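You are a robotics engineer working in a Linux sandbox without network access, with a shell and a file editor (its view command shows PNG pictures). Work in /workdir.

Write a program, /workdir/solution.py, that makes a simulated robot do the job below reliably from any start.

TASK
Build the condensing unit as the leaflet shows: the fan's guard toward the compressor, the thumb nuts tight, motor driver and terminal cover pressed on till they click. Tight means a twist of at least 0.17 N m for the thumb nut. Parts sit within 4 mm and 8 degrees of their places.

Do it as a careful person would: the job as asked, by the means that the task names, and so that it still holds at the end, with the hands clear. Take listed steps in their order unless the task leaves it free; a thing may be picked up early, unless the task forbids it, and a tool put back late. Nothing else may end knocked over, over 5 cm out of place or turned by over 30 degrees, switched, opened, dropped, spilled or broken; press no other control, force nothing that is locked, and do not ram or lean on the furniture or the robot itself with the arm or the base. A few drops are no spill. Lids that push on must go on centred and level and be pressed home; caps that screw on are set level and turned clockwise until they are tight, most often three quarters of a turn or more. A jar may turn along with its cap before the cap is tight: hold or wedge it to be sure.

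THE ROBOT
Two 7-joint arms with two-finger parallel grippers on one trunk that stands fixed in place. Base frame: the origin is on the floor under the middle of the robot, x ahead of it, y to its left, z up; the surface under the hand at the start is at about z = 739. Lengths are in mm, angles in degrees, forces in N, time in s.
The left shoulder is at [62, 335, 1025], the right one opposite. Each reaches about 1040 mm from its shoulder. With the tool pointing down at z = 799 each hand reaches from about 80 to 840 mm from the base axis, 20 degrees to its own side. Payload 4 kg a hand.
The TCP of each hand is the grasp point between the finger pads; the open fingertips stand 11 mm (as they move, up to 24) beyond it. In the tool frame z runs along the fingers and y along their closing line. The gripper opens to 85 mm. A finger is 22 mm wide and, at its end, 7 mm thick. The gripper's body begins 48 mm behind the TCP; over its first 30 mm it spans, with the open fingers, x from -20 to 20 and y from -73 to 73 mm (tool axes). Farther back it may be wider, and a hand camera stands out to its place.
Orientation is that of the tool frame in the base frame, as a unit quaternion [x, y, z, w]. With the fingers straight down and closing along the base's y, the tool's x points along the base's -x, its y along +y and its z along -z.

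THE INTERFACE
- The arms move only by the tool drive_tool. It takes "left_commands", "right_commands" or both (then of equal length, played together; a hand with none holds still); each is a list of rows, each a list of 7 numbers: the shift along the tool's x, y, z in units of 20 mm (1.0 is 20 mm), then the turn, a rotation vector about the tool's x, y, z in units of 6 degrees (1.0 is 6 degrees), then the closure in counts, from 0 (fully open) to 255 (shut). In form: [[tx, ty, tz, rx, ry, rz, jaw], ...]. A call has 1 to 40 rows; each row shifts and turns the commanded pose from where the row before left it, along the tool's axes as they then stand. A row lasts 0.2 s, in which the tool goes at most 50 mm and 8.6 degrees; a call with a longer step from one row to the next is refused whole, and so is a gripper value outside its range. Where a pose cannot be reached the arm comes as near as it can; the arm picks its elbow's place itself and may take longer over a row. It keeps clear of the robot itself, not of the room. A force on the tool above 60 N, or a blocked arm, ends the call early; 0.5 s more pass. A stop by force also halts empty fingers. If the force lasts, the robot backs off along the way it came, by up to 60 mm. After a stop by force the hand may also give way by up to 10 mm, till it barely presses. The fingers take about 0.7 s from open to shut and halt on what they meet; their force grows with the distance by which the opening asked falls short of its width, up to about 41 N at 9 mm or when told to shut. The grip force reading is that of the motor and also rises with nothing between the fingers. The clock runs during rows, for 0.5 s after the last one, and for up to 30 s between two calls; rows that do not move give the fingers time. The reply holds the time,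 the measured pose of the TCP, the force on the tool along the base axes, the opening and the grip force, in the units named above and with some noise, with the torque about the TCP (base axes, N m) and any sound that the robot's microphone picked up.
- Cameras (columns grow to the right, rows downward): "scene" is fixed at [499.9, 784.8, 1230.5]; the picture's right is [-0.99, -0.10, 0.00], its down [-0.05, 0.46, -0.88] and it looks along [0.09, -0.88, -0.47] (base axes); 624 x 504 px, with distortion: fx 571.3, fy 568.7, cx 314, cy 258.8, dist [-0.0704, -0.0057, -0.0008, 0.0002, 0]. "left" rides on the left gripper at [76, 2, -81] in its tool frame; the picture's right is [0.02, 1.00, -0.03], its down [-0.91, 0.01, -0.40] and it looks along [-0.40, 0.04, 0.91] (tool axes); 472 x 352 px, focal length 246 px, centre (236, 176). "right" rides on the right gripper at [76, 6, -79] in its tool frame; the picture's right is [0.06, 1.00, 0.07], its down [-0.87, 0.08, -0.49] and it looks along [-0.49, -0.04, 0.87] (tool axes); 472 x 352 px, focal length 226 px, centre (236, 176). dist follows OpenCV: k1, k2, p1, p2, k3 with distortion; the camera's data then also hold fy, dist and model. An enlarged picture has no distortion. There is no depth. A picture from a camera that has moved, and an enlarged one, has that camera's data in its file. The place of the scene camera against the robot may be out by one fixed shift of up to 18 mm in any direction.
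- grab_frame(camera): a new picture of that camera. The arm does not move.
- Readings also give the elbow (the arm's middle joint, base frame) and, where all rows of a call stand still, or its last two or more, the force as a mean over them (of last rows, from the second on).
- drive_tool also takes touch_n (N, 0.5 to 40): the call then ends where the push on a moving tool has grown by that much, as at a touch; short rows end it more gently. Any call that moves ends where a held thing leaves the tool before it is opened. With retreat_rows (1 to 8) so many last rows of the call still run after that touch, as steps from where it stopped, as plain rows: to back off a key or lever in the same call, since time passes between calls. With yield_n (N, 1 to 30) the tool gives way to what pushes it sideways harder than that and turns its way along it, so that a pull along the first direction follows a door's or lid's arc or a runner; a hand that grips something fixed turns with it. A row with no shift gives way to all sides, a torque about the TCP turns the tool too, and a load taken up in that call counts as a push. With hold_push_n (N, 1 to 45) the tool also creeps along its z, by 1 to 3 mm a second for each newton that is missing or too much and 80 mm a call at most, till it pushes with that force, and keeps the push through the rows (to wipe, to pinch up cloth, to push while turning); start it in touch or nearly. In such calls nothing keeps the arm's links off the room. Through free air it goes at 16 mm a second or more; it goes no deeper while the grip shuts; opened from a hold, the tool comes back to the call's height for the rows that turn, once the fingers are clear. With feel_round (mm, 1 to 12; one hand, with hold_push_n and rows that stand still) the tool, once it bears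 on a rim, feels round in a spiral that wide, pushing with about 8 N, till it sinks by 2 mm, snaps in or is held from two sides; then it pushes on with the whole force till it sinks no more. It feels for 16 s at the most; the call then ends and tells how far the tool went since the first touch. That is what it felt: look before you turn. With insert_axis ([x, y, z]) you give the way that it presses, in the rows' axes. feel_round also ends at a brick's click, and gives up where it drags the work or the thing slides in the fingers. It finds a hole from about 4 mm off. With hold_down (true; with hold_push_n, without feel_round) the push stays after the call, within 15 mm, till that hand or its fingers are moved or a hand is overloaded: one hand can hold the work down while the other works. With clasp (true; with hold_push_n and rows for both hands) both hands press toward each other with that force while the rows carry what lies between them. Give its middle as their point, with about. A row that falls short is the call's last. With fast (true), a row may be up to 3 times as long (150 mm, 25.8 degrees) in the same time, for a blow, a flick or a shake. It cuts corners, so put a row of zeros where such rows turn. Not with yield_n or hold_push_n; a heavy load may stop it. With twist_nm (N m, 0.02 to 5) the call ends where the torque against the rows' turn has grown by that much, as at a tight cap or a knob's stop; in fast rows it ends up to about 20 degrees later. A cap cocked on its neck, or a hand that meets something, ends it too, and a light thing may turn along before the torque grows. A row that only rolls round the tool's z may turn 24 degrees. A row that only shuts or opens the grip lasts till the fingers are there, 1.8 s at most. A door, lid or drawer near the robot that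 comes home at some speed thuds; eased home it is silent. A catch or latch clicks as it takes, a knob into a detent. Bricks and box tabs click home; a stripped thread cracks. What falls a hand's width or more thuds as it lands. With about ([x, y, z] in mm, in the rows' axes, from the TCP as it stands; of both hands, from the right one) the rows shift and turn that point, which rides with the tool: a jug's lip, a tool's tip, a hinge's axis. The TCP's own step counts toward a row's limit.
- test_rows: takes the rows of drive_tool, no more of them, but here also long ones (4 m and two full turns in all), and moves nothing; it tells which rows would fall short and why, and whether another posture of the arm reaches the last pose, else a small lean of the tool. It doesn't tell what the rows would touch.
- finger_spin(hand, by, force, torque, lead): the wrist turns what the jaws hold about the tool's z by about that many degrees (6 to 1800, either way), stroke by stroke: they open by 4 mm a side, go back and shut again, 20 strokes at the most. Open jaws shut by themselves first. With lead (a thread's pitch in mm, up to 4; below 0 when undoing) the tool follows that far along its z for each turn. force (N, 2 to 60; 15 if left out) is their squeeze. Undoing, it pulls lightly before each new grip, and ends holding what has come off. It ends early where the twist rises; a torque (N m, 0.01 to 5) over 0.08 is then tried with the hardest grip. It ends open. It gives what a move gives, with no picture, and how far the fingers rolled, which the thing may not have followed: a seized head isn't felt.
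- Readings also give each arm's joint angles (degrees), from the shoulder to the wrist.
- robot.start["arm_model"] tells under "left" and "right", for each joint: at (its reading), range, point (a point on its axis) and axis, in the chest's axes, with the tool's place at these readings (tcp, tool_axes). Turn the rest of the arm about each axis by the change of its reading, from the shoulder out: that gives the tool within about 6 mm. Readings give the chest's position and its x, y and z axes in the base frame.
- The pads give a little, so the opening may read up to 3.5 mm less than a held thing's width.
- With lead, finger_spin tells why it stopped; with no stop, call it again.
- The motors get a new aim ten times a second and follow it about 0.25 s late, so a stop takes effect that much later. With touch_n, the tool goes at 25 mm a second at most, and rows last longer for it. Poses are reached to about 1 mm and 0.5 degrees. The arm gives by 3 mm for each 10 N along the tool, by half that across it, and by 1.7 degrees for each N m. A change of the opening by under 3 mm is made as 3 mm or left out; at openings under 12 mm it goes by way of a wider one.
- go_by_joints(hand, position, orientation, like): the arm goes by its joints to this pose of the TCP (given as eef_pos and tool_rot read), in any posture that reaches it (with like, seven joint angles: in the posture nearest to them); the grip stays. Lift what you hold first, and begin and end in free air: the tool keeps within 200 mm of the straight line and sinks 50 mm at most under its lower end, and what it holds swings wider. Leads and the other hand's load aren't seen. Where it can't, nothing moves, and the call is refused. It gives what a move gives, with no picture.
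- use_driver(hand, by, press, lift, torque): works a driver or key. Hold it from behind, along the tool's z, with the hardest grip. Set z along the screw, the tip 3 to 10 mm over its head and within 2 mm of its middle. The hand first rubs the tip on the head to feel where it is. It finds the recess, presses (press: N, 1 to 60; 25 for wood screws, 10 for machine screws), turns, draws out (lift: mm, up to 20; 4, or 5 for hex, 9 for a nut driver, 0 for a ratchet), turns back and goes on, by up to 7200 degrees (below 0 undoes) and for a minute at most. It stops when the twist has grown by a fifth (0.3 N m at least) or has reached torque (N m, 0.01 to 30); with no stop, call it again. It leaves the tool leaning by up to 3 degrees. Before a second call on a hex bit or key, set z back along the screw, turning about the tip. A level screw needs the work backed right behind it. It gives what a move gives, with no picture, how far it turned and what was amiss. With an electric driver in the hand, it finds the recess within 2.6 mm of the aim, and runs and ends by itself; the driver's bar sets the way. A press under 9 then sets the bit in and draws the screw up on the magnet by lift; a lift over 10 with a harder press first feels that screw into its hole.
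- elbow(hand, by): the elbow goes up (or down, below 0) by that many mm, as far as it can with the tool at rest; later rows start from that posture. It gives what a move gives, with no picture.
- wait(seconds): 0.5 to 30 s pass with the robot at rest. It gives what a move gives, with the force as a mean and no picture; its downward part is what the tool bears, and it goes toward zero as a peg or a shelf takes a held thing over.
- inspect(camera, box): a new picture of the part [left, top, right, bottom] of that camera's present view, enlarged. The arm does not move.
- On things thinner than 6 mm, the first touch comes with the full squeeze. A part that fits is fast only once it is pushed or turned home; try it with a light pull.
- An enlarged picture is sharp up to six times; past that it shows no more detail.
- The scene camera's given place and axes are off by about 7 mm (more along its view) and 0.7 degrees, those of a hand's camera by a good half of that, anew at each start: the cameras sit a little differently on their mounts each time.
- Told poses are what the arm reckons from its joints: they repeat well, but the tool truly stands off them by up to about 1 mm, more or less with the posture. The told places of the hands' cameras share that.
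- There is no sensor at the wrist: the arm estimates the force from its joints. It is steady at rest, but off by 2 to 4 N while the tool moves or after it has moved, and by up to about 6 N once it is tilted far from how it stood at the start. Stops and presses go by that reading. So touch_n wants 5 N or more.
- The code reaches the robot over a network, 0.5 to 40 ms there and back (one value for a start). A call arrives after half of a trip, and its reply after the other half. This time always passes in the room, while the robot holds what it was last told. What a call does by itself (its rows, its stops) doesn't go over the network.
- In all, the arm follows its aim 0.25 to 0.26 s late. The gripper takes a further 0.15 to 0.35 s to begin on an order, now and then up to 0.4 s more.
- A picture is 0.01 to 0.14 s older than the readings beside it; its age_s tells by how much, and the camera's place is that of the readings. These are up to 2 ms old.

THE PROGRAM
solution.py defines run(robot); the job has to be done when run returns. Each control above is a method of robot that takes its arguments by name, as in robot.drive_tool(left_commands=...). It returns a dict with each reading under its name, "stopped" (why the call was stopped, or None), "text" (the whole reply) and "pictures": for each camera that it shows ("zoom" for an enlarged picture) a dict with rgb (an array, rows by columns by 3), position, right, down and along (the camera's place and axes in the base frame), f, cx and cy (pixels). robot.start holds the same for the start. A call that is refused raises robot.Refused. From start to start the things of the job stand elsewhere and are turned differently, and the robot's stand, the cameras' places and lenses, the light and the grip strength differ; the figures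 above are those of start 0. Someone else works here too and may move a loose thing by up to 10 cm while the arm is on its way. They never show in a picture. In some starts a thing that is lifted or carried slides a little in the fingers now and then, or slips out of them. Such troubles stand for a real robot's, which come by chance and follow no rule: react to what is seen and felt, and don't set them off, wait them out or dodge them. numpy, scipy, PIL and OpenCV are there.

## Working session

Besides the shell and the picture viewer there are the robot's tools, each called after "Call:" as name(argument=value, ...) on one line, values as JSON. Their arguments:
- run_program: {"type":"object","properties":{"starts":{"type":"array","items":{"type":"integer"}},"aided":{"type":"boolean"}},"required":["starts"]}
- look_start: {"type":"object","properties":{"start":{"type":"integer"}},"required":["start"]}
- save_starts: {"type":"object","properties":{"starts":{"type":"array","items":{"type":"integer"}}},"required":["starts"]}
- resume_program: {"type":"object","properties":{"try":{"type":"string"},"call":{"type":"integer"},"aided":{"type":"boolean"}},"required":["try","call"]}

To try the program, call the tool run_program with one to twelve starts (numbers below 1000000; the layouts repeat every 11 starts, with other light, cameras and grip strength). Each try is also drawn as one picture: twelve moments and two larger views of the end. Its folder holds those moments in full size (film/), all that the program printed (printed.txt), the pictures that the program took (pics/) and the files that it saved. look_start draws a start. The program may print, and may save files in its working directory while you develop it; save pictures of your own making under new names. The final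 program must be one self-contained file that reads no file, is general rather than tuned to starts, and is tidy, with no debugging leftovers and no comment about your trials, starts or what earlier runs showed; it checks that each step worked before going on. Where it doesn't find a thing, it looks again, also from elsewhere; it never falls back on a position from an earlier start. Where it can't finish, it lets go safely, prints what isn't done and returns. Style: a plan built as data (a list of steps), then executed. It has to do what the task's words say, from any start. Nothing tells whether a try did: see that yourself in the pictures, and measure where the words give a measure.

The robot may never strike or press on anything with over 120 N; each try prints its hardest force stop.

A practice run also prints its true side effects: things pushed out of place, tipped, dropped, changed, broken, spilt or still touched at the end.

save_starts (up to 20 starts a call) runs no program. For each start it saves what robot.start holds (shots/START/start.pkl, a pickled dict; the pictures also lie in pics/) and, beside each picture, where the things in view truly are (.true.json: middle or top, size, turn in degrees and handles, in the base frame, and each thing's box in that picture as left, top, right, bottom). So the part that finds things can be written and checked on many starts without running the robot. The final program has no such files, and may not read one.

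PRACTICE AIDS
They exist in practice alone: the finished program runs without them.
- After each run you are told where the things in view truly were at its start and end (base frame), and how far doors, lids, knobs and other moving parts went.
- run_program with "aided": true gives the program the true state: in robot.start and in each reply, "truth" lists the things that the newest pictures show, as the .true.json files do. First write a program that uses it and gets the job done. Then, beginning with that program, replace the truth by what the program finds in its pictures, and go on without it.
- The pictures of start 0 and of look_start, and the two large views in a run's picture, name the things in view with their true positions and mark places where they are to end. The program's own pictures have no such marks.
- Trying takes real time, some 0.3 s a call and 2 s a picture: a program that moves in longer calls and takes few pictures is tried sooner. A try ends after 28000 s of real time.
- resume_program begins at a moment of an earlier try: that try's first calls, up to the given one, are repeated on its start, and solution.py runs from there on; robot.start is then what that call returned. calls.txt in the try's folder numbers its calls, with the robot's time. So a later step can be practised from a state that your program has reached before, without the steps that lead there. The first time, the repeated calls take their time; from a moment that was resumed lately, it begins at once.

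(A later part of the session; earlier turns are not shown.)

```bash
cd /workdir && cat src/80_plan.py src/00_head.py
```

```text
# ---------------------------------------------------------------- the plan

def is_measured(bench):
    return bench.scale is not None


def is_within_reach(bench):
    """Whether the hands can turn the nuts. This is settled before the compressor covers the mounts."""
    if not is_measured(bench):
        return False
    return is_seated(bench, COMPRESSOR_PLACE) or can_turn_nuts(bench, bench.first(PAN).frame, 30, 5)


def is_seated(bench, seat):
    return seat.part(bench) is not None


def is_fast(bench, seat):
    return is_seated(bench, seat) and seat.part(bench).fast


def on(host, *points):
    return [(host, point) for point in points]


MOUNT_SEATS = [Seat(MOUNT, 31, on(PAN, (*stud, 12))) for stud in STUDS]
COMPRESSOR_PLACE = Seat(COMPRESSOR, 15, on(PAN, *[(*stud, 28) for stud in STUDS]))
NUT_SEATS = [Seat(NUT, 4, on(PAN, (*stud, 39.5))) for stud in STUDS]
DRIVER_SEAT = Seat(DRIVER, 8, on(PAN, (77, -76, 12), (147, -76, 12)))
COVER_SEAT = Seat(COVER, 9, on(COMPRESSOR, (11, -6, 83)))
FAN_SEAT = Seat(FAN, 18, on(PAN, (-75, -26, 12), (-75, 66, 12)))
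RECEIVER_SEAT = Seat(RECEIVER, 20, on(PAN, (-22, -68, 12)))
CONDENSER_SEAT = Seat(CONDENSER, 20, on(PAN, (-109, -40, 12), (-109, 80, 12)))
LIQUID_SEAT = Seat(LIQUID_PIPE, 10, on(CONDENSER, (0, -60, 120)) + on(RECEIVER, (0, 0, 120)))
DISCHARGE_SEAT = Seat(DISCHARGE_PIPE, 10, on(CONDENSER, (0, 60, 120)) + on(COMPRESSOR, (-16, 8, 104)))

# Each step: its name, what does it, what tells that it is done, and the seat that these two are given.
PLAN = [
    ("find the base pan and the parts", prepare, is_measured),
    *[(f"set mount {k}", install, is_seated, seat) for k, seat in enumerate(MOUNT_SEATS, 1)],
    ("bring the studs within reach", draw_near, is_within_reach),
    ("set the compressor", install, is_seated, COMPRESSOR_PLACE),
    *[(f"set thumb nut {k}", install, is_seated, seat) for k, seat in enumerate(NUT_SEATS, 1)],
    *[(f"tighten thumb nut {k}", tighten, is_fast, seat) for k, seat in enumerate(NUT_SEATS, 1)],
    ("set the motor driver", install, is_seated, DRIVER_SEAT),
    ("press the motor driver home", press_home, is_fast, DRIVER_SEAT),
    ("set the terminal cover", install, is_seated, COVER_SEAT),
    ("press the terminal cover home", press_home, is_fast, COVER_SEAT),
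    ("set the fan", install, is_seated, FAN_SEAT),
    ("set the receiver", install, is_seated, RECEIVER_SEAT),
    ("set the condenser", install, is_seated, CONDENSER_SEAT),
    ("set the liquid pipe", install, is_seated, LIQUID_SEAT),
    ("set the discharge pipe", install, is_seated, DISCHARGE_SEAT),
]
ATTEMPTS = 10


def open_steps(bench):
    return [(name, action, arguments) for name, action, done, *arguments in PLAN if not done(bench, *arguments)]


def recover(bench):
    """After a trouble: frees the hands, and looks how things stand where it happened."""
    place = max(bench.arms, key=lambda arm: norm(arm.tool - arm.home)).tool[:3, 3]
    free_hands(bench)
    if is_measured(bench):
        take_stock(bench, place)


def run(robot):
    robot = Spy(robot)  # DEV
    bench, attempts = Bench(robot), Counter()
    resume(bench)  # DEV
    while (steps := open_steps(bench)) and attempts[steps[0][0]] < ATTEMPTS:
        name, action, arguments = steps[0]
        attempts[name] += 1
        checkpoint(bench, name)  # DEV
        try:
            for arm in bench.arms:
                if arm.wound:
                    dev("wound", arm.name, arm.reply[arm.name + "_joint angles"], arm.posture(arm.tool))  # DEV
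                    bench.park(arm)
            action(bench, *arguments)
        except (Trouble, robot.Refused) as trouble:
            print(f"Trouble with '{name}': {trouble}.")
            dev("TROUBLE", trouble); checkpoint(bench, "trouble")  # DEV
            with suppress(Trouble, robot.Refused):
                recover(bench)
    for arm in sorted(bench.arms, key=lambda arm: -norm(arm.tool - arm.home)):
        with suppress(Trouble, robot.Refused):
            bench.park(arm)
    print("Not done: " + "; ".join(name for name, *_ in steps) + "." if steps else "The condensing unit is built.")
"""Builds the condensing unit of the leaflet with two arms and their hand cameras.

Every part has a mesh, which is fitted to the edges in enlarged pictures: on the bench, in the hand and in its seat.
PLAN lists the steps; each one is checked by sight, touch or sound before the next begins.
Lengths are in mm and angles in degrees. Meshes and seats are drawn at one nominal size and scaled to what is seen.
"""
import itertools
import re
from collections import Counter, defaultdict
from contextlib import suppress
from dataclasses import dataclass, replace
from functools import lru_cache, partial
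from operator import itemgetter

import cv2
import numpy as np
from scipy.spatial import cKDTree
from scipy.spatial.transform import Rotation

UP = np.array([0.0, 0.0, 1.0])


class Trouble(Exception):
    """A step did not go as it should."""
```

```bash
cd /workdir && cat src/10_geometry.py src/20_models.py | grep -v '# DEV$'
```

```text
# ---------------------------------------------------------------- geometry

def pose(at=(0, 0, 0), yaw=0.0, pitch=0.0, roll=0.0):
    """A 4 x 4 frame: turned about z, then about its y, then about its x."""
    angles = np.radians([yaw, pitch, roll])
    (cz, cy, cx), (sz, sy, sx) = np.cos(angles), np.sin(angles)
    return np.array([[cz * cy, cz * sy * sx - sz * cx, cz * sy * cx + sz * sx, at[0]],
                     [sz * cy, sz * sy * sx + cz * cx, sz * sy * cx - cz * sx, at[1]],
                     [-sy, cy * sx, cy * cx, at[2]],
                     [0, 0, 0, 1.0]])


def twist(vector):
    """The frame of a shift (mm) and a rotation vector (degrees)."""
    frame = pose(vector[:3])
    frame[:3, :3] = Rotation.from_rotvec(vector[3:6], degrees=True).as_matrix()
    return frame


def untwist(frame):
    return np.r_[frame[:3, 3], Rotation.from_matrix(frame[:3, :3]).as_rotvec(degrees=True)]


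def inv(frame):
    return np.linalg.inv(frame)


def carry(frame, points):
    return np.asarray(points, float) @ frame[:3, :3].T + frame[:3, 3]


def sized(frame, scale):
    return frame * [scale, scale, scale, 1]


def scale_of(frame):
    return norm(frame[:3, 0])


def rigid(frame):
    return sized(frame, 1 / scale_of(frame))


def raised(frame, by):
    return pose((0, 0, by)) @ frame


def turned(frame, yaw, about=(0, 0, 0)):
    """The frame, turned about the vertical through one of its points."""
    pivot = carry(frame, about)
    return pose(pivot, yaw) @ pose(-pivot) @ frame


def unit(vectors):
    return vectors / (np.linalg.norm(vectors, axis=-1, keepdims=True) + 1e-12)


def norm(vector):
    return float(np.linalg.norm(vector))


def heading(vector):
    return float(np.degrees(np.arctan2(vector[1], vector[0])))


def wrap(angle, period=360.0):
    return (angle + period / 2) % period - period / 2


def tilt_of(frame):
    return float(np.degrees(np.arccos(np.clip(frame[2, 2] / scale_of(frame), -1, 1))))


# Frames whose z axes are spread evenly over all directions.
ALL_ROUND = [pose(yaw=137.5 * k, pitch=np.degrees(np.arccos(z))) for k, z in enumerate(np.linspace(1, -1, 40))]


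def lathe(profile, colours, frame=np.eye(4), sides=32):
    """A loft of circles; the profile lists (radius, height) from the bottom, round the outside, to the top."""
    a = np.linspace(0, 2 * np.pi, sides, endpoint=False)
    return carry(frame, [np.c_[r * np.cos(a), r * np.sin(a), np.full(sides, z)] for r, z in profile]), colours


def oblong(profile, colours, frame=np.eye(4)):
    """A loft of rectangles; the profile lists (half length, half width, height)."""
    return carry(frame, [[(x, y, z), (-x, y, z), (-x, -y, z), (x, -y, z)] for x, y, z in profile]), colours


def block(x, y, bottom, top, colour, frame=np.eye(4)):
    return oblong([(0, 0, bottom), (x, y, bottom), (x, y, top), (0, 0, top)], colour, frame)


def bevelled(x, y, top, bevel, colour):
    def ring(a, b, cut, z):
        return [(sx * u, sy * v, z) for sx, sy in ((1, 1), (-1, 1), (-1, -1), (1, -1))
                for u, v in ((a, b - cut), (a - cut, b))[::sx * sy]]

    face = (x - bevel, y - bevel, 0.05)
    return np.array([ring(0, 0, 0, 0), ring(*face, 0), ring(x, y, bevel, bevel), ring(x, y, bevel, top - bevel),
                     ring(*face, top), ring(0, 0, 0, top)], float), colour


def prism(outline, bottom, top, colour, frame=np.eye(4)):
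    outline = np.asarray(outline, float)
    middle = np.zeros_like(outline) + outline.mean(0)
    layers = [(middle, bottom), (outline, bottom), (outline, top), (middle, top)]
    return carry(frame, [np.c_[ring, np.full(len(ring), z)] for ring, z in layers]), colour


def tube(path, radius, colour):
    """A round tube along a path of (x, z) points."""
    path = np.asarray(path, float)
    legs = unit(np.diff(path, axis=0))
    ways = np.r_[legs[:1], legs[:-1] + legs[1:], legs[-1:]]
    return np.array([lathe([(radius, 0)], colour, pose((x, 0, z), pitch=heading(way[::-1])), 20)[0][0]
                     for (x, z), way in zip(path, ways)]), colour


class Mesh:
    """Coloured four-sided faces and the edges between them, made from lofts."""

    def __init__(self, *lofts):
        quads, colours, edges, sides = [], [], [], []
        for rings, colour in lofts:
            bands, count = len(rings) - 1, rings.shape[1]
            names = colour.split()
            ahead = np.roll(rings, -1, 1)
            index = len(colours) + np.arange(bands * count).reshape(bands, count)
            quads.append(np.stack([rings[:-1], ahead[:-1], ahead[1:], rings[1:]], 2).reshape(-1, 4, 3))
            colours += [names[min(band, len(names) - 1)] for band in range(bands) for _ in range(count)]
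            edges += [np.stack([rings[:-1], rings[1:]], 2), np.stack([rings[1:-1], ahead[1:-1]], 2)]
            sides += [np.stack([index, np.roll(index, 1, 1)], 2), np.stack([index[:-1], index[1:]], 2)]
        self.quads = q = np.concatenate(quads)
        self.colours = np.array(colours)
        self.edges = np.concatenate([e.reshape(-1, 2, 3) for e in edges])
        self.sides = np.concatenate([s.reshape(-1, 2) for s in sides])
        spans = np.cross(q[:, 2] - q[:, 0], q[:, 3] - q[:, 1]) / 2
        self.normals, self.areas, self.centres = unit(spans), np.linalg.norm(spans, axis=1), q.mean(1)
        one, other = self.sides.T
        bent = (self.normals[one] * self.normals[other]).sum(1) < 0.8
        self.creased = bent | (self.colours[one] != self.colours[other])
        self.low, self.high = q.min((0, 1)), q.max((0, 1))
        self.corners = np.array(list(itertools.product(*zip(self.low, self.high))))
        self.middle = (self.low + self.high) / 2

    def facing(self, eye):
        return ((eye - self.centres) * self.normals).sum(1) > 0

    def scatter(self, count):
        """Points spread over the surface, and the faces that they lie on."""
        faces = np.searchsorted(np.cumsum(self.areas), (np.arange(count) + 0.5) / count * self.areas.sum())
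        u, v = ((np.arange(count)[:, None] * step + 0.5) % 1 for step in (0.7548777, 0.5698403))
        a, b, c, d = self.quads[faces].transpose(1, 0, 2)
        return (a + u * (b - a)) * (1 - v) + (d + u * (c - d)) * v, faces

    def hides(self, eye, points, margin=0.4):
        """Which points lie behind the surface as seen from the eye."""
        hidden = np.zeros(len(points), bool)
        rays = points - eye
        with np.errstate(divide="ignore", invalid="ignore"):
            spans = np.sort([(self.low - eye) / rays, (self.high - eye) / rays], axis=0)
        near = np.flatnonzero(np.maximum(spans[0].max(1), 0) < np.minimum(spans[1].min(1), 1))
        front = self.facing(eye)
        if len(near) and front.any():
            quads, normals, ways = self.quads[front] - eye, self.normals[front], unit(rays[near])
            walls = unit(np.cross(np.roll(quads, -1, 1), quads)).astype(np.float32)
            inside = np.ones((len(near), len(quads)), bool)
            for k in range(4):
                inside &= ways.astype(np.float32) @ walls[:, k].T >= -1e-7
            ray, face = np.nonzero(inside)
            depth = (quads[face, 0] * normals[face]).sum(1) / np.minimum((ways[ray] * normals[face]).sum(1), -1e-9)
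            hidden[near[ray[depth < np.linalg.norm(rays[near[ray]], axis=1) - margin]]] = True
        return hidden

    def outline(self, eye, spacing):
        """Evenly spaced places (edge, share of its length) on the creases and the silhouette."""
        one, other = self.facing(eye)[self.sides.T]
        edges = np.flatnonzero((one != other) | (self.creased & one))
        lengths = np.linalg.norm(np.diff(self.edges[edges], axis=1)[:, 0], axis=1)
        ends = np.cumsum(lengths)
        along = np.arange(spacing / 2, lengths.sum(), spacing)
        k = np.searchsorted(ends, along)
        return edges[k], 1 - (ends[k] - along) / lengths[k], (one != other)[edges[k]]


# ---------------------------------------------------------------- the parts and the hand

COMPRESSOR_SEAT = pose((78, 18, 28))
FEET = [pose(yaw=angle) @ pose((62, 0, 0)) for angle in (120, 0, 240)]
STUDS = [(COMPRESSOR_SEAT @ foot)[:2, 3] for foot in FEET]
SLOT = pose((-75, 20, 0))
RING = pose((-22, -68, 0))


def port(x, y, top, neck):
    return lathe([(5, top - 12 - neck), (5, top - 14), (7.6, top - 12), (7.6, top), (5.7, top), (4.5, top - 1.3),
                  (4.5, top - 10), (0, top - 10)], "copper", pose((x, y, 0)), 24)


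def pan_mesh():
    def cup(bore, frame):
        return lathe([(bore + 3, 12), (bore + 3, 32), (bore + 1.3, 32), (bore, 29), (bore, 12), (bore - 1, 12)],
                     "grey", frame)

    def walls(x, y, top, colour, frame):
        shape = [(4, 12), (3, 12), (3, top - 0.3), (1.5, top), (0, top - 3), (0, 12), (-1, 12)]
        return oblong([(x + out, y + out, z) for out, z in shape], colour, frame)

    studs = [lathe([(3.95, 12), (3.95, 41.4), (2.75, 43), (0, 43)], "grey", pose((x, y, 0)), 16) for x, y in STUDS]
    return Mesh(bevelled(160, 100, 12, 2.6, "white"), *studs,
                cup(11.7, pose((-109, 80, 0))), cup(11.7, pose((-109, -40, 0))), cup(20.8, RING),
                walls(13.3, 46.8, 30, "grey", SLOT), walls(35.5, 13.5, 20, "black", pose((112, -76, 0))),
                block(40, 8, 11, 12.1, "blue", pose((-100, -86, 0))))


def mount_mesh():
    return Mesh(lathe([(4.45, 0), (13.85, 0), (13.85, 5), (12.4, 8), (13.85, 11), (13.85, 16), (4.45, 16), (4.45, 0),
                       (5, 0)], "black"))


def nut_mesh():
    return Mesh(lathe([(4, 0), (6.9, 0), (7.9, 1), (7.9, 5), (10.6, 5), (12.15, 6.2), (12.15, 14.6), (10.6, 16),
                       (4, 16), (4, 0), (5, 0)], "yellow"))


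def cover_mesh():
    return Mesh(lathe([(0, 10), (9.2, 10), (9.2, 1.3), (10.35, 0), (12.65, 0), (12.65, 16.8), (11.45, 18), (0, 18)],
                      "yellow"))


def receiver_mesh():
    return Mesh(lathe([(0, 0), (20, 0), (20, 89), (16, 100), (5, 106)], "red"), port(0, 0, 130, 12))


def compressor_mesh():
    eyes = [lathe([(4.5, 0), (11.7, 0), (11.7, 4), (4.5, 4), (4.5, 0), (5, 0)], "black", foot, 24) for foot in FEET]
    legs = [prism([(-47, -19.1), (-5.5, -10.1), (-5.5, 10.1), (-47, 19.1)], 0, 4, "black", foot) for foot in FEET]
    return Mesh(*eyes, *legs, port(-16, 8, 114, 22),
                lathe([(0, 2), (27.9, 2), (27.9, 67), (28.4, 68.3), (28.4, 73), (25, 82), (0, 83)], "black"),
                lathe([(9, 80), (9, 91.2), (8, 92.2), (0, 92.2)], "yellow", pose((11, -6, 0))),
                lathe([(0, 18), (4, 18), (11.3, 24), (11.3, 66), (4, 72), (4, 82), (5, 82), (5, 87.3), (4, 88.3),
                       (0, 88.3)], "black black black black copper blue", pose((20, 34.6, 0)), 24))


def driver_mesh():
    fins = [block(0.85, 12, 37, 50, "grey", pose((x, 0, 0))) for x in np.linspace(-32, 32, 13)]
    return Mesh(bevelled(35, 13, 34, 2, "blue"), block(33, 12, 34, 37, "grey"),
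                block(25, 13.1, 13.8, 27.2, "white"), *fins)


def condenser_mesh():
    headers = [lathe([(0, 0), (11, 0), (11, 116), (7.6, 116), (7.6, 130), (5.7, 130), (4.5, 128.7), (4.5, 120),
                      (0, 120)], "grey grey grey copper", pose((0, y, 0)), 24) for y in (-60, 60)]
    return Mesh(*headers, block(8.9, 55, 24.5, 113.6, "grey"))


def pipe_mesh(span, radius, length, colour):
    bend = [(span / 2 - 16.4 * t * t, 34 - 16.4 * (1 - t) ** 2) for t in np.linspace(0, 1, 7)]
    half = [(span / 2, 0), *bend]
    return Mesh(tube([(-x, z) for x, z in half] + half[::-1], 3.95, "copper"),
                lathe([(3.95, -length - 7), (radius, -length), (radius, length), (3.95, length + 7)], colour,
                      pose((0, 0, 34), pitch=90), 24))


@dataclass
class Handle:
    """Where the fingers can take a part."""
    at: tuple
    width: float            # between the pads
    depth: float            # how far past its middle the fingertips go
    bearings: tuple = (0,)  # where the hand's camera may be, seen from the part
    leans: tuple = (0,)     # sideways leans of the hand that it allows
    squeeze: float = 12     # how far under the width the jaws are told to go
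    lift: float = 25        # how far the hand rises till the part hangs free


@dataclass(eq=False)
class Kind:
    """A kind of thing."""
    name: str
    mesh: Mesh
    period: float               # the turn after which it looks the same, 0 if it is round
    handles: tuple = ()
    rests: tuple = ((0, 0),)    # how it can rest on the bench, the best way first: tipped by how much, and which way
    pegs: tuple = ((0, 0, 0),)  # the points that have to meet the seat
    flip: float = 360           # the roll after which it looks the same
    weight: float = 0           # N, where it matters
    slender: bool = False       # it can roll between the pads, and its ends need a closer look

    def __post_init__(self):
        self.points = self.mesh.scatter(int(min(self.mesh.areas.sum() / 14, 7000)))[0]
        rolls, yaws = np.arange(0, 360, self.flip), np.arange(0, 360, self.period or 15)
        self.turns = np.array([pose(self.mesh.middle * UP, yaw, roll=roll) @ pose(-self.mesh.middle * UP)
                               for roll in rolls for yaw in yaws])

    def bottom(self, frame):
        return carry(frame, self.mesh.quads)[..., 2].min()

    def stance(self, scale, tip=0, way=0):
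        """Its frame when it rests on the origin, tipped like that."""
        frame = sized(pose(pitch=tip) @ pose(yaw=-way), scale) @ pose(-self.mesh.middle * UP)
        return raised(frame, -self.bottom(frame))

    def period_in(self, frame):
        """The turn about the vertical after which it looks the same."""
        return self.period if abs(tilt_of(frame) - 90) > 85 else 360


UPRIGHT, ON_SIDE, UPSIDE_DOWN = (0, 0), (90, 0), (180, 0)
EIGHTHS = 0, -22.5, 22.5, -45, 45

PAN = Kind("base pan", pan_mesh(), 360)
BOARD = Kind("parts board", Mesh(block(90, 120, 0, 15, "wood")), 180)
MOUNT = Kind("mount", mount_mesh(), 0,
             handles=(Handle((0, 0, 11), 27, 8, squeeze=5), Handle((0, 0, 8), 16, 4, leans=(90,), squeeze=5)),
             rests=(UPRIGHT, ON_SIDE), flip=180)
NUT = Kind("thumb nut", nut_mesh(), 0,
           handles=(Handle((0, 0, 12), 24.5, 8), Handle((0, 0, 4), 24.5, 10.5), Handle((0, 0, 8), 16, 5, leans=(90,))),
           rests=(UPRIGHT, ON_SIDE, UPSIDE_DOWN, (45, 0)))
COVER = Kind("terminal cover", cover_mesh(), 0,
             handles=(Handle((0, 0, 13), 25.3, 7), Handle((0, 0, 5), 25.3, 10), Handle((0, 0, 9), 18, 4, leans=(90,))),
             rests=(UPRIGHT, ON_SIDE, UPSIDE_DOWN))
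COMPRESSOR = Kind("compressor", compressor_mesh(), 360,
                  handles=(Handle((0, 0, 66), 56, 14, (*range(15, 106, 15), *range(195, 286, 15))),),
                  rests=(UPRIGHT, (102, 180), (102, 300), (92, 45), (92, 75)),
                  pegs=tuple(foot[:3, 3] for foot in FEET), weight=7)
DRIVER = Kind("motor driver", driver_mesh(), 180,
              handles=(Handle((0, 0, 30), 26, 14), Handle((0, 0, 22), 70, 9, (90,))),
              rests=(UPRIGHT, ON_SIDE, (90, 90), UPSIDE_DOWN), pegs=((-35, 0, 0), (35, 0, 0)))
FAN = Kind("fan", Mesh(block(12.5, 46, 0, 92, "black")), 360,
           handles=(Handle((0, 0, 78), 25, 18, (90, 270)),),
           rests=(UPRIGHT, ON_SIDE), pegs=((0, -46, 0), (0, 46, 0)), flip=90)
RECEIVER = Kind("receiver", receiver_mesh(), 0,
                handles=(Handle((0, 0, 84), 40, 12), Handle((0, 0, 124), 15.2, 10, lift=120)),
                rests=(UPRIGHT, ON_SIDE))
CONDENSER = Kind("condenser", condenser_mesh(), 180,
                 handles=(Handle((0, 0, 107), 18, 12, (90,)), Handle((0, 60, 9), 22, 7.5, (0, 180))),
                 rests=(UPRIGHT, ON_SIDE), pegs=((0, -60, 0), (0, 60, 0)))
LIQUID_PIPE = Kind("liquid pipe", pipe_mesh(91.4, 10.9, 20, "black"), 180,
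                   handles=(Handle((0, 0, 34), 21, 14, leans=EIGHTHS), Handle((45.7, 0, 11), 7.5, 6, (90, 270))),
                   rests=((90, 90),), pegs=((-45.7, 0, 0), (45.7, 0, 0)), slender=True)
DISCHARGE_PIPE = Kind("discharge pipe", pipe_mesh(179.3, 8.9, 28, "copper"), 180,
                      handles=(Handle((0, 0, 34), 17.5, 14, leans=EIGHTHS), Handle((89.65, 0, 11), 7.5, 6, (90, 270))),
                      rests=((90, 90),), pegs=((-89.65, 0, 0), (89.65, 0, 0)), slender=True)

WIDE = 85.0


def fingertip(gap):
    """How far the fingertips stand beyond the TCP; they swing on links."""
    return np.sqrt(57.5 ** 2 - (gap / 2 - 5.5) ** 2) - 32.8


def pads_mesh(gap):
    tip, arc = fingertip(gap), np.radians(np.linspace(0, 90, 5))
    half = [(11, tip - 37.5), *zip(6.1 + 4.9 * np.cos(arc), tip - 4.9 + 4.9 * np.sin(arc))]
    outline = half + [(-x, z) for x, z in half[::-1]]
    rings = [np.array([(x, -gap / 2 - y, z) for x, z in outline]) for y in (0.1, 2.05, 6.7)]
    rings = [0 * rings[0] + rings[0].mean(0), *rings, 0 * rings[-1] + rings[-1].mean(0)]
    return Mesh(*[(carry(pose(yaw=yaw), rings), "black black grey") for yaw in (0, 180)])


@lru_cache(maxsize=None)
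def fingers_mesh(gap, pads=True):
    """What the fingers hide from the hand's camera."""
    tip, y, lofts = fingertip(gap), gap / 2, []
    for side in (pose(), pose(yaw=180)):
        links = [(y + 1, tip - 40), (5, -85), (75, -90), (y + 33, tip - 46), (y + 10, tip - 37)]
        lofts += [block(8, 4, tip - 45, tip - 5, "black", side @ pose((0, y + 10.6, 0))),
                  prism(links, -16, 16, "black", side @ pose(yaw=90, roll=90))]
        if pads:
            lofts.append(block(12, 4.2, tip - 38, tip + 0.8, "black", side @ pose((0, y + 3.4, 0))))
    return Mesh(*lofts)


def hand_boxes(gap):
    """Boxes round the half of the hand with y above 0, as their low and high corners."""
    tip, y = fingertip(gap), gap / 2
    return np.array([[(-11, y, tip - 38), (11, y + 7, tip + 1)],
                     [(-7, y + 7, tip - 38), (7, y + 14, tip - 5)],
                     [(-14, y + 1, tip - 50), (14, y + 16, tip - 37)],
                     [(-15, y, tip - 60), (15, y + 33, tip - 43)],
                     [(-18, y / 2 + 4, -60), (18, y / 2 + 50, tip - 60)],
                     [(-20, 0, -95), (20, 30, -48)],
                     [(-16, 0, -95), (16, y / 4 + 63, -58)],
                     [(-52, 0, -122), (0, 16, -84)],
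                     [(30, 0, -128), (106, 21, -76)],
                     [(0, 0, -170), (74, 48, -140)],
                     [(-42, 0, -330), (42, 42, -95)]]).transpose(1, 0, 2)


@lru_cache(maxsize=None)
def hand_points(gap, spacing=40):
    """Points all over the hand."""
    grids = [[np.linspace(low, high, int((high - low) / spacing) + 2) for low, high in box]
             for box in hand_boxes(gap).transpose(1, 2, 0)[1:]]
    return np.r_[np.unique(pads_mesh(gap).quads.reshape(-1, 3), axis=0),
                 [(x, side * y, z) for grid in grids for x, y, z, side in itertools.product(*grid, (1, -1))]]


def hand_clearance(tool, gap, points):
    """The least distance from the hand to any of the points, up to 40 mm."""
    local = carry(inv(tool), points)
    local[:, 1] = np.abs(local[:, 1])
    local = local[(local[:, 2] < 65) & (local[:, 1] < 115) & (np.abs(local[:, 0] - 25) < 120), None]
    low, high = hand_boxes(gap)
    outside = np.maximum(np.maximum(low - local, local - high), 0)
    return float(np.sqrt((outside ** 2).sum(2).min(initial=1600)))
```

```bash
cd /workdir && cat src/30_view.py src/35_fit.py src/37_colour.py | grep -v '# DEV$'
```

```text
# ---------------------------------------------------------------- pictures

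class View:
    """A picture, its camera's frame, and the (mesh, frame) pairs that rode in front of that camera."""

    def __init__(self, picture, correction=np.eye(4), covers=()):
        frame = pose(picture["position"])
        axes = np.array([picture["right"], picture["down"], picture["along"]]).T
        frame[:3, :3] = Rotation.from_matrix(axes).as_matrix()
        self.frame = frame @ correction
        self.f = picture["f"]
        self.centre = np.array([picture["cx"], picture["cy"]]) - 0.5
        self.rgb = np.asarray(picture["rgb"], np.float32)
        self.size = np.array(self.rgb.shape[1::-1])
        self.covers = list(covers)
        self.maps = {}

    @property
    def eye(self):
        return self.frame[:3, 3]

    def depth(self, points):
        return np.maximum((points - self.eye) @ self.frame[:3, 2], 1.0)

    def project(self, points):
        local = (points - self.eye) @ self.frame[:3, :3]
        return self.centre + self.f * local[..., :2] / np.maximum(local[..., 2:], 1.0)

    def rays(self, pixels):
        flat = (np.asarray(pixels, float) - self.centre) / self.f
        return flat @ self.frame[:3, :2].T + self.frame[:3, 2]

    def on_level(self, pixels, z):
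        rays = self.rays(pixels)
        return self.eye + rays * (z - self.eye[2]) / np.minimum(rays[..., 2:], -1e-3)

    def brightness(self, points):
        pixels = self.project(points)[None].astype(np.float32)
        return cv2.remap(self.rgb, pixels, None, cv2.INTER_LINEAR)[0].mean(1)

    def holds(self, pixels, border=3):
        return ((pixels >= border) & (pixels <= self.size - 1 - border)).all(-1)

    def shows(self, points, solids):
        shown = self.holds(self.project(points))
        for mesh, frame in [*solids, *self.covers]:
            back = inv(frame)
            shown[shown] = ~mesh.hides(carry(back, self.eye), carry(back, points[shown]))
        return shown

    def trace(self, mesh, frame, others=(), spacing=5.0):
        """The visible edge points of a mesh: own coordinates, normals in the picture, and weights.

        The silhouette weighs more than the creases, and edges that crowd together in the picture share their weight.
        """
        zoom = self.f / self.depth(carry(frame, mesh.middle))
        step = max(spacing / zoom, 0.4)
        edges, share, rim = mesh.outline(carry(inv(frame), self.eye), step)
        start, end = mesh.edges[edges].transpose(1, 0, 2)
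        local = start + (end - start) * share[:, None]
        points = carry(frame, local)
        pixels = self.project(points)
        way = self.project(carry(frame, local + 0.1 * unit(end - start))) - pixels
        keep = self.shows(points, [(mesh, frame), *others])
        keep &= np.linalg.norm(way, axis=1) > 0.02 * self.f / self.depth(points)
        _, cells, counts = np.unique(pixels[keep] // 16 @ (1, 1000), return_inverse=True, return_counts=True)
        weights = np.where(rim[keep], 1, 0.45) / np.maximum(counts[cells] * step * zoom / 21, 1)
        return local[keep], unit(way[keep])[:, ::-1] * [1, -1], weights

    def steps(self, pixels, normals, reach):
        """The colour steps along each normal: their offsets (px) and heights, 0 where there is none."""
        offsets = np.arange(-reach - 2, reach + 3)
        line = pixels[:, None] + offsets[:, None] * normals[:, None]
        aside = normals[:, None, ::-1] * [1, -1]
        profile = sum(cv2.remap(self.rgb, (line + k * aside).astype(np.float32), None, cv2.INTER_LINEAR,
                                borderMode=cv2.BORDER_REPLICATE) for k in (-2, -1, 0, 1, 2)) / 5
        slope = np.linalg.norm(profile[:, 2:] - profile[:, :-2], axis=2)
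        before, here, after = slope[:, :-2], slope[:, 1:-1], slope[:, 2:]
        peak = (here >= before) & (here > after)
        shift = 0.5 * (before - after) / np.minimum(before - 2 * here + after, -1e-6)
        return offsets[2:-2] + shift * peak, here * peak / (40 + profile[:, 2:-2].mean(2)) * 140

    def match(self, points, normals, doubt):
        """Pairs edge points with steps about `doubt` mm away: planes through the eye, and their weights."""
        pixels = self.project(points)
        spread = np.maximum(doubt * self.f / self.depth(points), 1.0)[:, None]
        offsets, heights = self.steps(pixels, normals, int(min(2.5 * spread.max(), 60)) + 1)
        trust = np.maximum(heights - 7, 0) / (heights + 25)
        best = np.arange(len(points)), (trust * np.exp(-0.5 * (offsets / spread) ** 2)).argmax(1)
        found = pixels + offsets[best][:, None] * normals
        planes = unit(np.cross(self.rays(found), self.rays(found + normals[:, ::-1] * [1, -1])))
        return planes, trust[best]

    def edge_map(self, blur):
        """For eight directions, how clear an edge lies within about `blur` px of each pixel."""
        blur = int(np.clip(round(blur), 1, 12))
        if blur not in self.maps:
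            smooth = cv2.GaussianBlur(self.rgb, (0, 0), 0.8)
            gx, gy = (cv2.Sobel(smooth, -1, *d) / 4 for d in ((1, 0), (0, 1)))
            xx, yy, xy = (gx * gx).sum(2), (gy * gy).sum(2), (gx * gy).sum(2)
            height = np.sqrt(xx + yy) / (40 + smooth.mean(2)) * 140
            trust = np.maximum(height - 6, 0) / (height + 30)
            double = np.arctan2(2 * xy, xx - yy)
            disc = cv2.getStructuringElement(cv2.MORPH_ELLIPSE, (blur | 1, blur | 1))
            layers = [trust * np.maximum(np.cos(double - k * np.float32(np.pi / 4)), 0) ** 3 for k in range(8)]
            layers = np.array([cv2.GaussianBlur(cv2.dilate(layer, disc), (0, 0), blur / 2) for layer in layers])
            self.maps[blur] = (layers - 0.7 * layers.mean(0)).astype(np.float16)
        return self.maps[blur]


def seek(mesh, frames, views, others, radius, step):
    """Slides the mesh over the level from each frame; gives (score, frame) for each, the best first."""
    line = np.arange(-np.ceil(radius / step), np.ceil(radius / step) + 1) * step
    shifts = np.array([(x, y, 0) for x in line for y in line if np.hypot(x, y) <= radius + step])
    found = []
    for frame in frames:
        scores, weight = np.zeros(len(shifts)), 20.0
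        for view in views:
            blur = step * view.f / view.depth(carry(frame, mesh.middle))
            local, normals, weights = view.trace(mesh, frame, others, 6)
            pixels = np.rint(view.project(carry(frame, local) + shifts[:, None])).astype(int)
            u, v = np.clip(pixels, 0, view.size - 1).transpose(2, 0, 1)
            ways = np.rint(np.arctan2(normals[:, 1], normals[:, 0]) * 8 / np.pi).astype(int) % 8
            scores += (view.edge_map(blur)[ways, v, u] * view.holds(pixels)) @ weights
            weight += weights.sum()
        found.append((scores.max() / weight, pose(shifts[scores.argmax()]) @ frame))
    return sorted(found, key=itemgetter(0), reverse=True)


def fit(mesh, frame, views, others, slack, doubts=(1.5, 1, 0.6, 0.4, 0.3), pivot=None):
    """Moves a mesh onto the edges in the views.

    slack is how far it is likely to be off in shift (3), turn (3) and size (percent), in the pivot's frame.
    """
    pivot = pose(carry(frame, mesh.middle * (slack[6] == 0))) if pivot is None else pivot
    stiffness = np.diag(1 / np.maximum(slack, 1e-6) ** 2)
    rest, moved = inv(pivot) @ frame, np.zeros(7)
    for doubt in doubts:
        traces = [(view, *view.trace(mesh, frame, others)) for view in views]
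        for _ in range(2):
            normal, pull = stiffness.copy(), stiffness @ moved
            for view, local, normals, worth in traces:
                if len(local):
                    points = carry(frame, local)
                    planes, trust = view.match(points, normals, doubt)
                    misses = ((points - view.eye) * planes).sum(1)
                    noise = np.hypot(0.5 * view.depth(points) / view.f, 0.08)
                    weights = 0.2 * trust * worth / noise ** 2
                    weights /= (1 + (misses / np.maximum(1.5 * noise, doubt / 1.5)) ** 2) ** 2
                    planes, arms = planes @ pivot[:3, :3], carry(inv(pivot), points) - moved[:3]
                    slopes = np.c_[planes, np.radians(np.cross(arms, planes)), (arms * planes).sum(1) / 100]
                    normal += slopes.T @ (slopes * weights[:, None])
                    pull += slopes.T @ (misses * weights)
            moved -= np.linalg.solve(normal, pull)
            frame = pivot @ sized(twist(moved), 1 + moved[6] / 100) @ rest
    return frame


def tally(mesh, frame, views, others, known=()):
    """How much of the mesh's visible edges shows where it should, not counting known solids' edges; and of how much."""
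    hits, total = 0.0, 5.0
    for view in views:
        local, normals, weights = view.trace(mesh, frame, others, 4)
        if len(local):
            points = carry(frame, local)
            pixels, zoom = view.project(points), view.f / view.depth(points)
            offsets, heights = view.steps(pixels, normals, 5)
            shown = ((np.abs(offsets) < 0.6 + 0.3 * zoom[:, None]) & (heights > 11)).any(1)
            for solid, place in known:
                theirs = view.project(carry(place, view.trace(solid, place, [(mesh, frame)], 2)[0]))
                shown &= cKDTree(theirs).query(pixels)[0] > 1 + zoom
            hits += weights @ shown
            total += weights.sum()
    return hits, total


def support(mesh, frame, views, others, known=()):
    """The share of the mesh's visible edges that the views bear out."""
    return np.divide(*tally(mesh, frame, views, others, known))


def best_of(mesh, frames, views, others):
    """The frame that explains the most edges with the fewest missing: (support, frame)."""
    hits, totals = np.transpose([tally(mesh, frame, views, others) for frame in frames])
    best = np.argmax(hits ** 3 / totals ** 2)
    return hits[best] / totals[best], frames[best]


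def locate(kind, frames, views, others, radius, turn):
    """Where a resting thing is, within `radius` mm and `turn` degrees of one of the frames: (support, frame)."""
    mesh, tipped = kind.mesh, tilt_of(frames[0]) > 0.01
    reach = np.linalg.norm((mesh.corners - mesh.middle) @ frames[0][:2, :3].T, axis=1).max()
    sidelong = unit(views[0].eye - carry(frames[0], mesh.middle))[2] < 0.6
    if sidelong:
        frames = [raised(frame, by) for frame in frames for by in (-1.5, 0, 1.5)]
    for step in [10] * (radius > 50) + [min(radius / 8, 4)] * (radius > 8) + [min(0.4 + reach / 300, 0.8)]:
        notch = np.degrees(1.5 * step / reach)
        yaws = np.arange(-np.ceil(turn / notch), np.ceil(turn / notch) + 1) * notch
        frames = [turned(frame, yaw, mesh.middle * UP) for frame in frames for yaw in yaws
                  if abs(yaw) <= (kind.period_in(frame) + notch) / 2]
        frames = [frame for _, frame in seek(mesh, frames, views, others, radius, step)[:3]]
        radius, turn = max(7, 1.5 * step), notch / 2
    slack = np.multiply((2, 2, 1, 2, 2, 3, 0), (1, 1, tipped or sidelong, tipped, tipped, 1, 0))
    frames = [fit(mesh, frame, views, others, slack, (0.8, 0.5, 0.3)) for frame in frames[:2]]
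    return best_of(mesh, frames, views, others)


def roam(mesh, frames, views, others, slack, rounds, pivot=None, radius=0):
    """Fits a mesh from each of the frames, and then from random nudges of the best fit so far: (support, frame).

    Before each fit, it is slid over the level to the best place within the radius.
    """
    def settle(frame):
        frame = seek(mesh, [frame], views, others, radius, 1.5)[0][1] if radius else frame
        return fit(mesh, frame, views, others, (*slack, 0), (slack[0] / 2, slack[0] / 3, 1, 0.6, 0.3), pivot)

    share, best = best_of(mesh, [settle(frame) for frame in frames], views, others)
    for nudge in np.random.default_rng(0).normal(0, slack, (rounds, 6)):
        about = pose(carry(best, mesh.middle)) if pivot is None else pivot
        share, best = best_of(mesh, [best, settle(about @ twist(nudge) @ inv(about) @ best)], views, others)
    return share, best


# ---------------------------------------------------------------- searching by colour

TINTS = {"black": 0, "white": 1, "grey": 1, "red": 2, "blue": 3, "yellow": 4, "copper": 4, "wood": 5}


def ramp(values, low, high):
    return np.clip((values - low) / (high - low), 0, 1)


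def covered(view, solids, colours=tuple(TINTS)):
    """The pixels that lie on or beside the solids' faces of these colours."""
    mask = np.zeros(view.rgb.shape[:2], np.uint8)
    for mesh, frame in solids:
        for quad in view.project(carry(frame, mesh.quads[np.isin(mesh.colours, colours)])):
            cv2.fillConvexPoly(mask, np.rint(quad).astype(np.int32), 1)
    return cv2.dilate(mask, np.ones((5, 5), np.uint8)) > 0


def tints(view, level):
    """How well each pixel fits each of the TINTS, judged against the wood of the bench; last, whether it counts."""
    rgb = cv2.GaussianBlur(view.rgb, (0, 0), 0.6)
    hue, saturation, value = cv2.split(cv2.cvtColor(rgb / 255, cv2.COLOR_RGB2HSV))
    free = ~covered(view, view.covers)
    chroma = saturation * value * (free & (hue < 75) & (saturation > 0.2) & (value > 0.35))
    wood = chroma > 0.5 * np.percentile(chroma, 95)
    light, depth = (np.median(x[wood]) for x in (value, saturation)) if wood.mean() > 0.02 else (0.8, 0.4)
    black = ramp(value / light, 0.7, 0.5) * ramp(saturation * value / (depth * light), 0.5, 0.3)
    white = ramp(saturation / depth, 0.7, 0.45) * ramp(value / light, 0.5, 0.8)
    red = ramp(np.abs(wrap(hue)), 22, 14) * ramp(saturation, 0.5, 0.65) * (1 - black)
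    blue = ramp(np.abs(hue - 225), 45, 30) * ramp(saturation, 0.15, 0.35)
    window = int(60 * view.f / (view.eye[2] - level)) | 1
    ratios = np.log((rgb + 20) / (cv2.medianBlur(view.rgb.astype(np.uint8), min(window, 199)) + 20.0))
    odd = ramp(np.maximum(np.ptp(ratios, axis=2), ratios.mean(2)), 0.1, 0.25) * (1 - np.maximum(black, blue))
    wood = ramp(saturation / depth, 0.35, 0.6) * (1 - np.max([black, red, blue], 0))
    return (np.dstack([black, white, red, blue, odd, wood * (1 - 0.4 * odd), free]) * free[..., None]).astype("f4")


class ColourMap:
    """The colours that several views show in layers over the bench, without the things that are known."""
    CELL, LAYER, RIM = 5.0, 10.0, 48

    def __init__(self, views, level, low, high):
        self.views, self.level, self.low = views, level, np.asarray(low, float)
        self.x, self.y = np.meshgrid(*(np.arange(a, b, self.CELL) for a, b in zip(low, high)), indexing="ij")
        self.maps = [tints(view, level) for view in views]
        self.layers = {}

    def trim(self):
        """Drops the pixels that lie off the bench, which is the outline of the wide patches of wood."""
        wood = (self.mean(TINTS["wood"], np.zeros((1, 3))) > 0.5).astype(np.uint8)
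        _, patches, stats, _ = cv2.connectedComponentsWithStats(cv2.erode(wood, np.ones((7, 7), np.uint8)))
        areas = np.r_[0, stats[1:, cv2.CC_STAT_AREA]]
        if areas.any():
            outline = cv2.convexHull(cv2.findNonZero((areas > areas.max() / 8)[patches].astype(np.uint8)))
            top = cv2.fillConvexPoly(np.zeros_like(wood), outline, 1)
            for view, maps in zip(self.views, self.maps):
                points = view.on_level(np.dstack(np.meshgrid(*map(np.arange, view.size))), self.level)
                cells = (points[..., 1::-1] - self.low[::-1]) / self.CELL
                maps *= cv2.remap(top, cells.astype("f4"), None, cv2.INTER_NEAREST)[..., None]
        self.layers = {}

    def near(self, places, radius):
        """The cells that lie near any of the places."""
        return np.any([np.hypot(self.x - x, self.y - y) < radius for x, y, _ in places], axis=0)

    def blank(self, solids):
        """Lets the solids' own colours count as bare bench, though their white may be a part's too."""
        for view, maps in zip(self.views, self.maps):
            known = covered(view, solids)
            white = maps[known, TINTS["white"]]
            maps[known, TINTS["yellow"]] *= 1 - white
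            for colour, tint in TINTS.items():
                maps[covered(view, solids, [colour]), tint] = 0
            maps[known, 5] = 0.8 * (maps[known, 6] - maps[known, :5].max(1))
            maps[known, TINTS["white"]] = np.maximum(maps[known, TINTS["white"]], 0.4 * white)
        self.layers = {}

    def layer(self, k):
        """Each tint as a mean over the views; wood, which shows that a place is empty, as their most."""
        if k not in self.layers:
            points = np.dstack([self.x, self.y, np.full_like(self.x, self.level + k * self.LAYER)])
            sums, wood = 0, 0
            for view, maps in zip(self.views, self.maps):
                seen = cv2.remap(maps, view.project(points).astype("f4"), None, cv2.INTER_LINEAR)
                sums = sums + seen * unit(view.eye - points)[..., 2:].astype("f4") ** 3
                wood = np.maximum(wood, seen[..., 5])
            shares = np.dstack([sums[..., :5] / (sums[..., 6:] + 0.02), wood]).transpose(2, 0, 1)
            self.layers[k] = np.pad(shares, [(0, 0), (self.RIM, self.RIM), (self.RIM, self.RIM)])
        return self.layers[k]

    def mean(self, tint, points):
        """For each cell, the mean of a tint over points that are given from that cell."""
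        rows, columns = self.x.shape
        cells = np.rint(points / (self.CELL, self.CELL, self.LAYER)).astype(int) + (self.RIM, self.RIM, 0)
        return sum(self.layer(k)[tint, i:i + rows, j:j + columns] for i, j, k in cells) / len(cells)

    @staticmethod
    def probes(mesh, stance):
        """What a part shows from above, as (tint, points, weight); last the wood round it."""
        points, faces = mesh.scatter(1500)
        eyes = carry(inv(stance), [(0, 0, 500), (250, 0, 500), (-250, 0, 500), (0, 250, 500), (0, -250, 500)])
        weights = sum(np.maximum(mesh.normals[faces] @ unit(eye), 0) * ~mesh.hides(eye, points) for eye in eyes)
        points, colours = carry(stance, points), np.array([TINTS[name] for name in mesh.colours[faces]])
        probes, steps = [], (np.arange(24) + 0.5) / 24
        for tint in set(colours[weights > 0]):
            shares = np.cumsum(weights * (colours == tint)) / weights.sum()
            probes.append((tint, points[np.searchsorted(shares, steps * shares[-1])], shares[-1] ** 0.7))
        wider = (points[:, None, :2] + lathe([(9, 0)], "", sides=8)[0][0, :, :2]).reshape(-1, 2)
        hull = cv2.convexHull(wider.astype("f4"))[:, 0]
        hull = np.r_[hull, hull[:1]]
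        along = np.r_[0, np.cumsum(np.linalg.norm(np.diff(hull, axis=0), axis=1))]
        rim = [np.interp(steps * along[-1], along, column) for column in hull.T]
        return probes + [(TINTS["wood"], np.c_[rim[0], rim[1], np.full(24, points[:, 2].mean())], 1.5)]

    def candidates(self, kind, stances, count, odds=1.0):
        """Gives the frames in which a part's colours fit best, one by one; the odds weigh the cells."""
        frames, best, choice = [], np.zeros(self.x.shape), np.zeros(self.x.shape, int)
        for stance in stances:
            probes = self.probes(kind.mesh, stance)
            radius = np.linalg.norm(probes[-1][1][:, :2], axis=1).max()
            for yaw in np.arange(0, kind.period_in(stance) or 1, np.clip(900 // radius, 6, 30)):
                score = np.prod([(0.1 + 0.9 * self.mean(tint, carry(pose(yaw=yaw), points))) ** np.float32(weight)
                                 for tint, points, weight in probes], axis=0)
                choice[score > best], best = len(frames), np.maximum(best, score)
                frames.append(pose(yaw=yaw) @ stance)
        for _ in range(count):
            cell = np.unravel_index((best * odds).argmax(), best.shape)
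            place = self.x[cell], self.y[cell], self.level
            best[self.near([place], max(norm(kind.mesh.high - kind.mesh.low) / 7, 20))] = 0
            yield pose(place) @ frames[choice[cell]]


class Likeness:
    """How much of a part's colours its mesh covers in the views, less what it covers of the bench and known things."""

    def __init__(self, colours, mesh):
        self.mesh, self.views, self.level, self.votes = mesh, colours.views, colours.level, []
        points, faces = mesh.scatter(400)
        eyes = [1000 * frame[:3, 2] for frame in ALL_ROUND]
        facing = np.maximum(eyes @ mesh.normals[faces].T, 0)
        bare = (facing * [~mesh.hides(eye, points) for eye in eyes]).sum(0) / facing.sum(0)
        chosen = np.searchsorted(np.cumsum(bare), (np.arange(200) + 0.5) / 200 * bare.sum())
        self.points, self.normals = points[chosen], mesh.normals[faces[chosen]]
        self.tints = np.array([TINTS[name] for name in mesh.colours[faces[chosen]]])
        for maps in colours.maps:
            strange = cv2.morphologyEx(ramp(maps[..., :5].max(2), 0.4, 0.8), cv2.MORPH_CLOSE, np.ones((7, 7)))
            votes = (np.maximum(1.3 * strange[..., None], 2 * maps[..., :5]) - 1) * maps[..., 6:]
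            self.votes.append(np.pad(cv2.GaussianBlur(votes, (0, 0), 3), [(1, 1), (1, 1), (0, 0)]))

    def score(self, frames):
        turns, total = np.swapaxes(frames[..., :3, :3], -1, -2), 0
        points, normals = self.points @ turns + frames[..., None, :3, 3], self.normals @ turns
        for view, votes in zip(self.views, self.votes):
            pixels = np.clip(view.project(points) + 1.5, 0, view.size + 1).astype(int)
            areas = np.maximum((normals * unit(view.eye - points)).sum(-1), 0)
            total = total + (votes[pixels[..., 1], pixels[..., 0], self.tints] * areas).mean(-1)
        return total

    def climb(self, frames):
        """Nudges each frame toward more likeness, in ever smaller steps; gives the frames, the best first."""
        mesh, rng = self.mesh, np.random.default_rng(0)
        stride = np.repeat([norm(mesh.high - mesh.middle) / 6 + 4, 20], 3)
        for share in np.geomspace(1, 0.08, 24):
            nudges = [np.eye(4), *map(twist, rng.normal(0, share * stride, (29, 6)))]
            tries = frames[:, None] @ pose(mesh.middle) @ nudges @ pose(-mesh.middle)
            tries[..., 2, 3] = np.maximum(tries[..., 2, 3], self.level - (tries[..., 2, :3] @ self.points.T).min(-1))
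            frames = tries[np.arange(len(tries)), self.score(tries).argmax(1)]
        return frames[np.argsort(-self.score(frames))]
```

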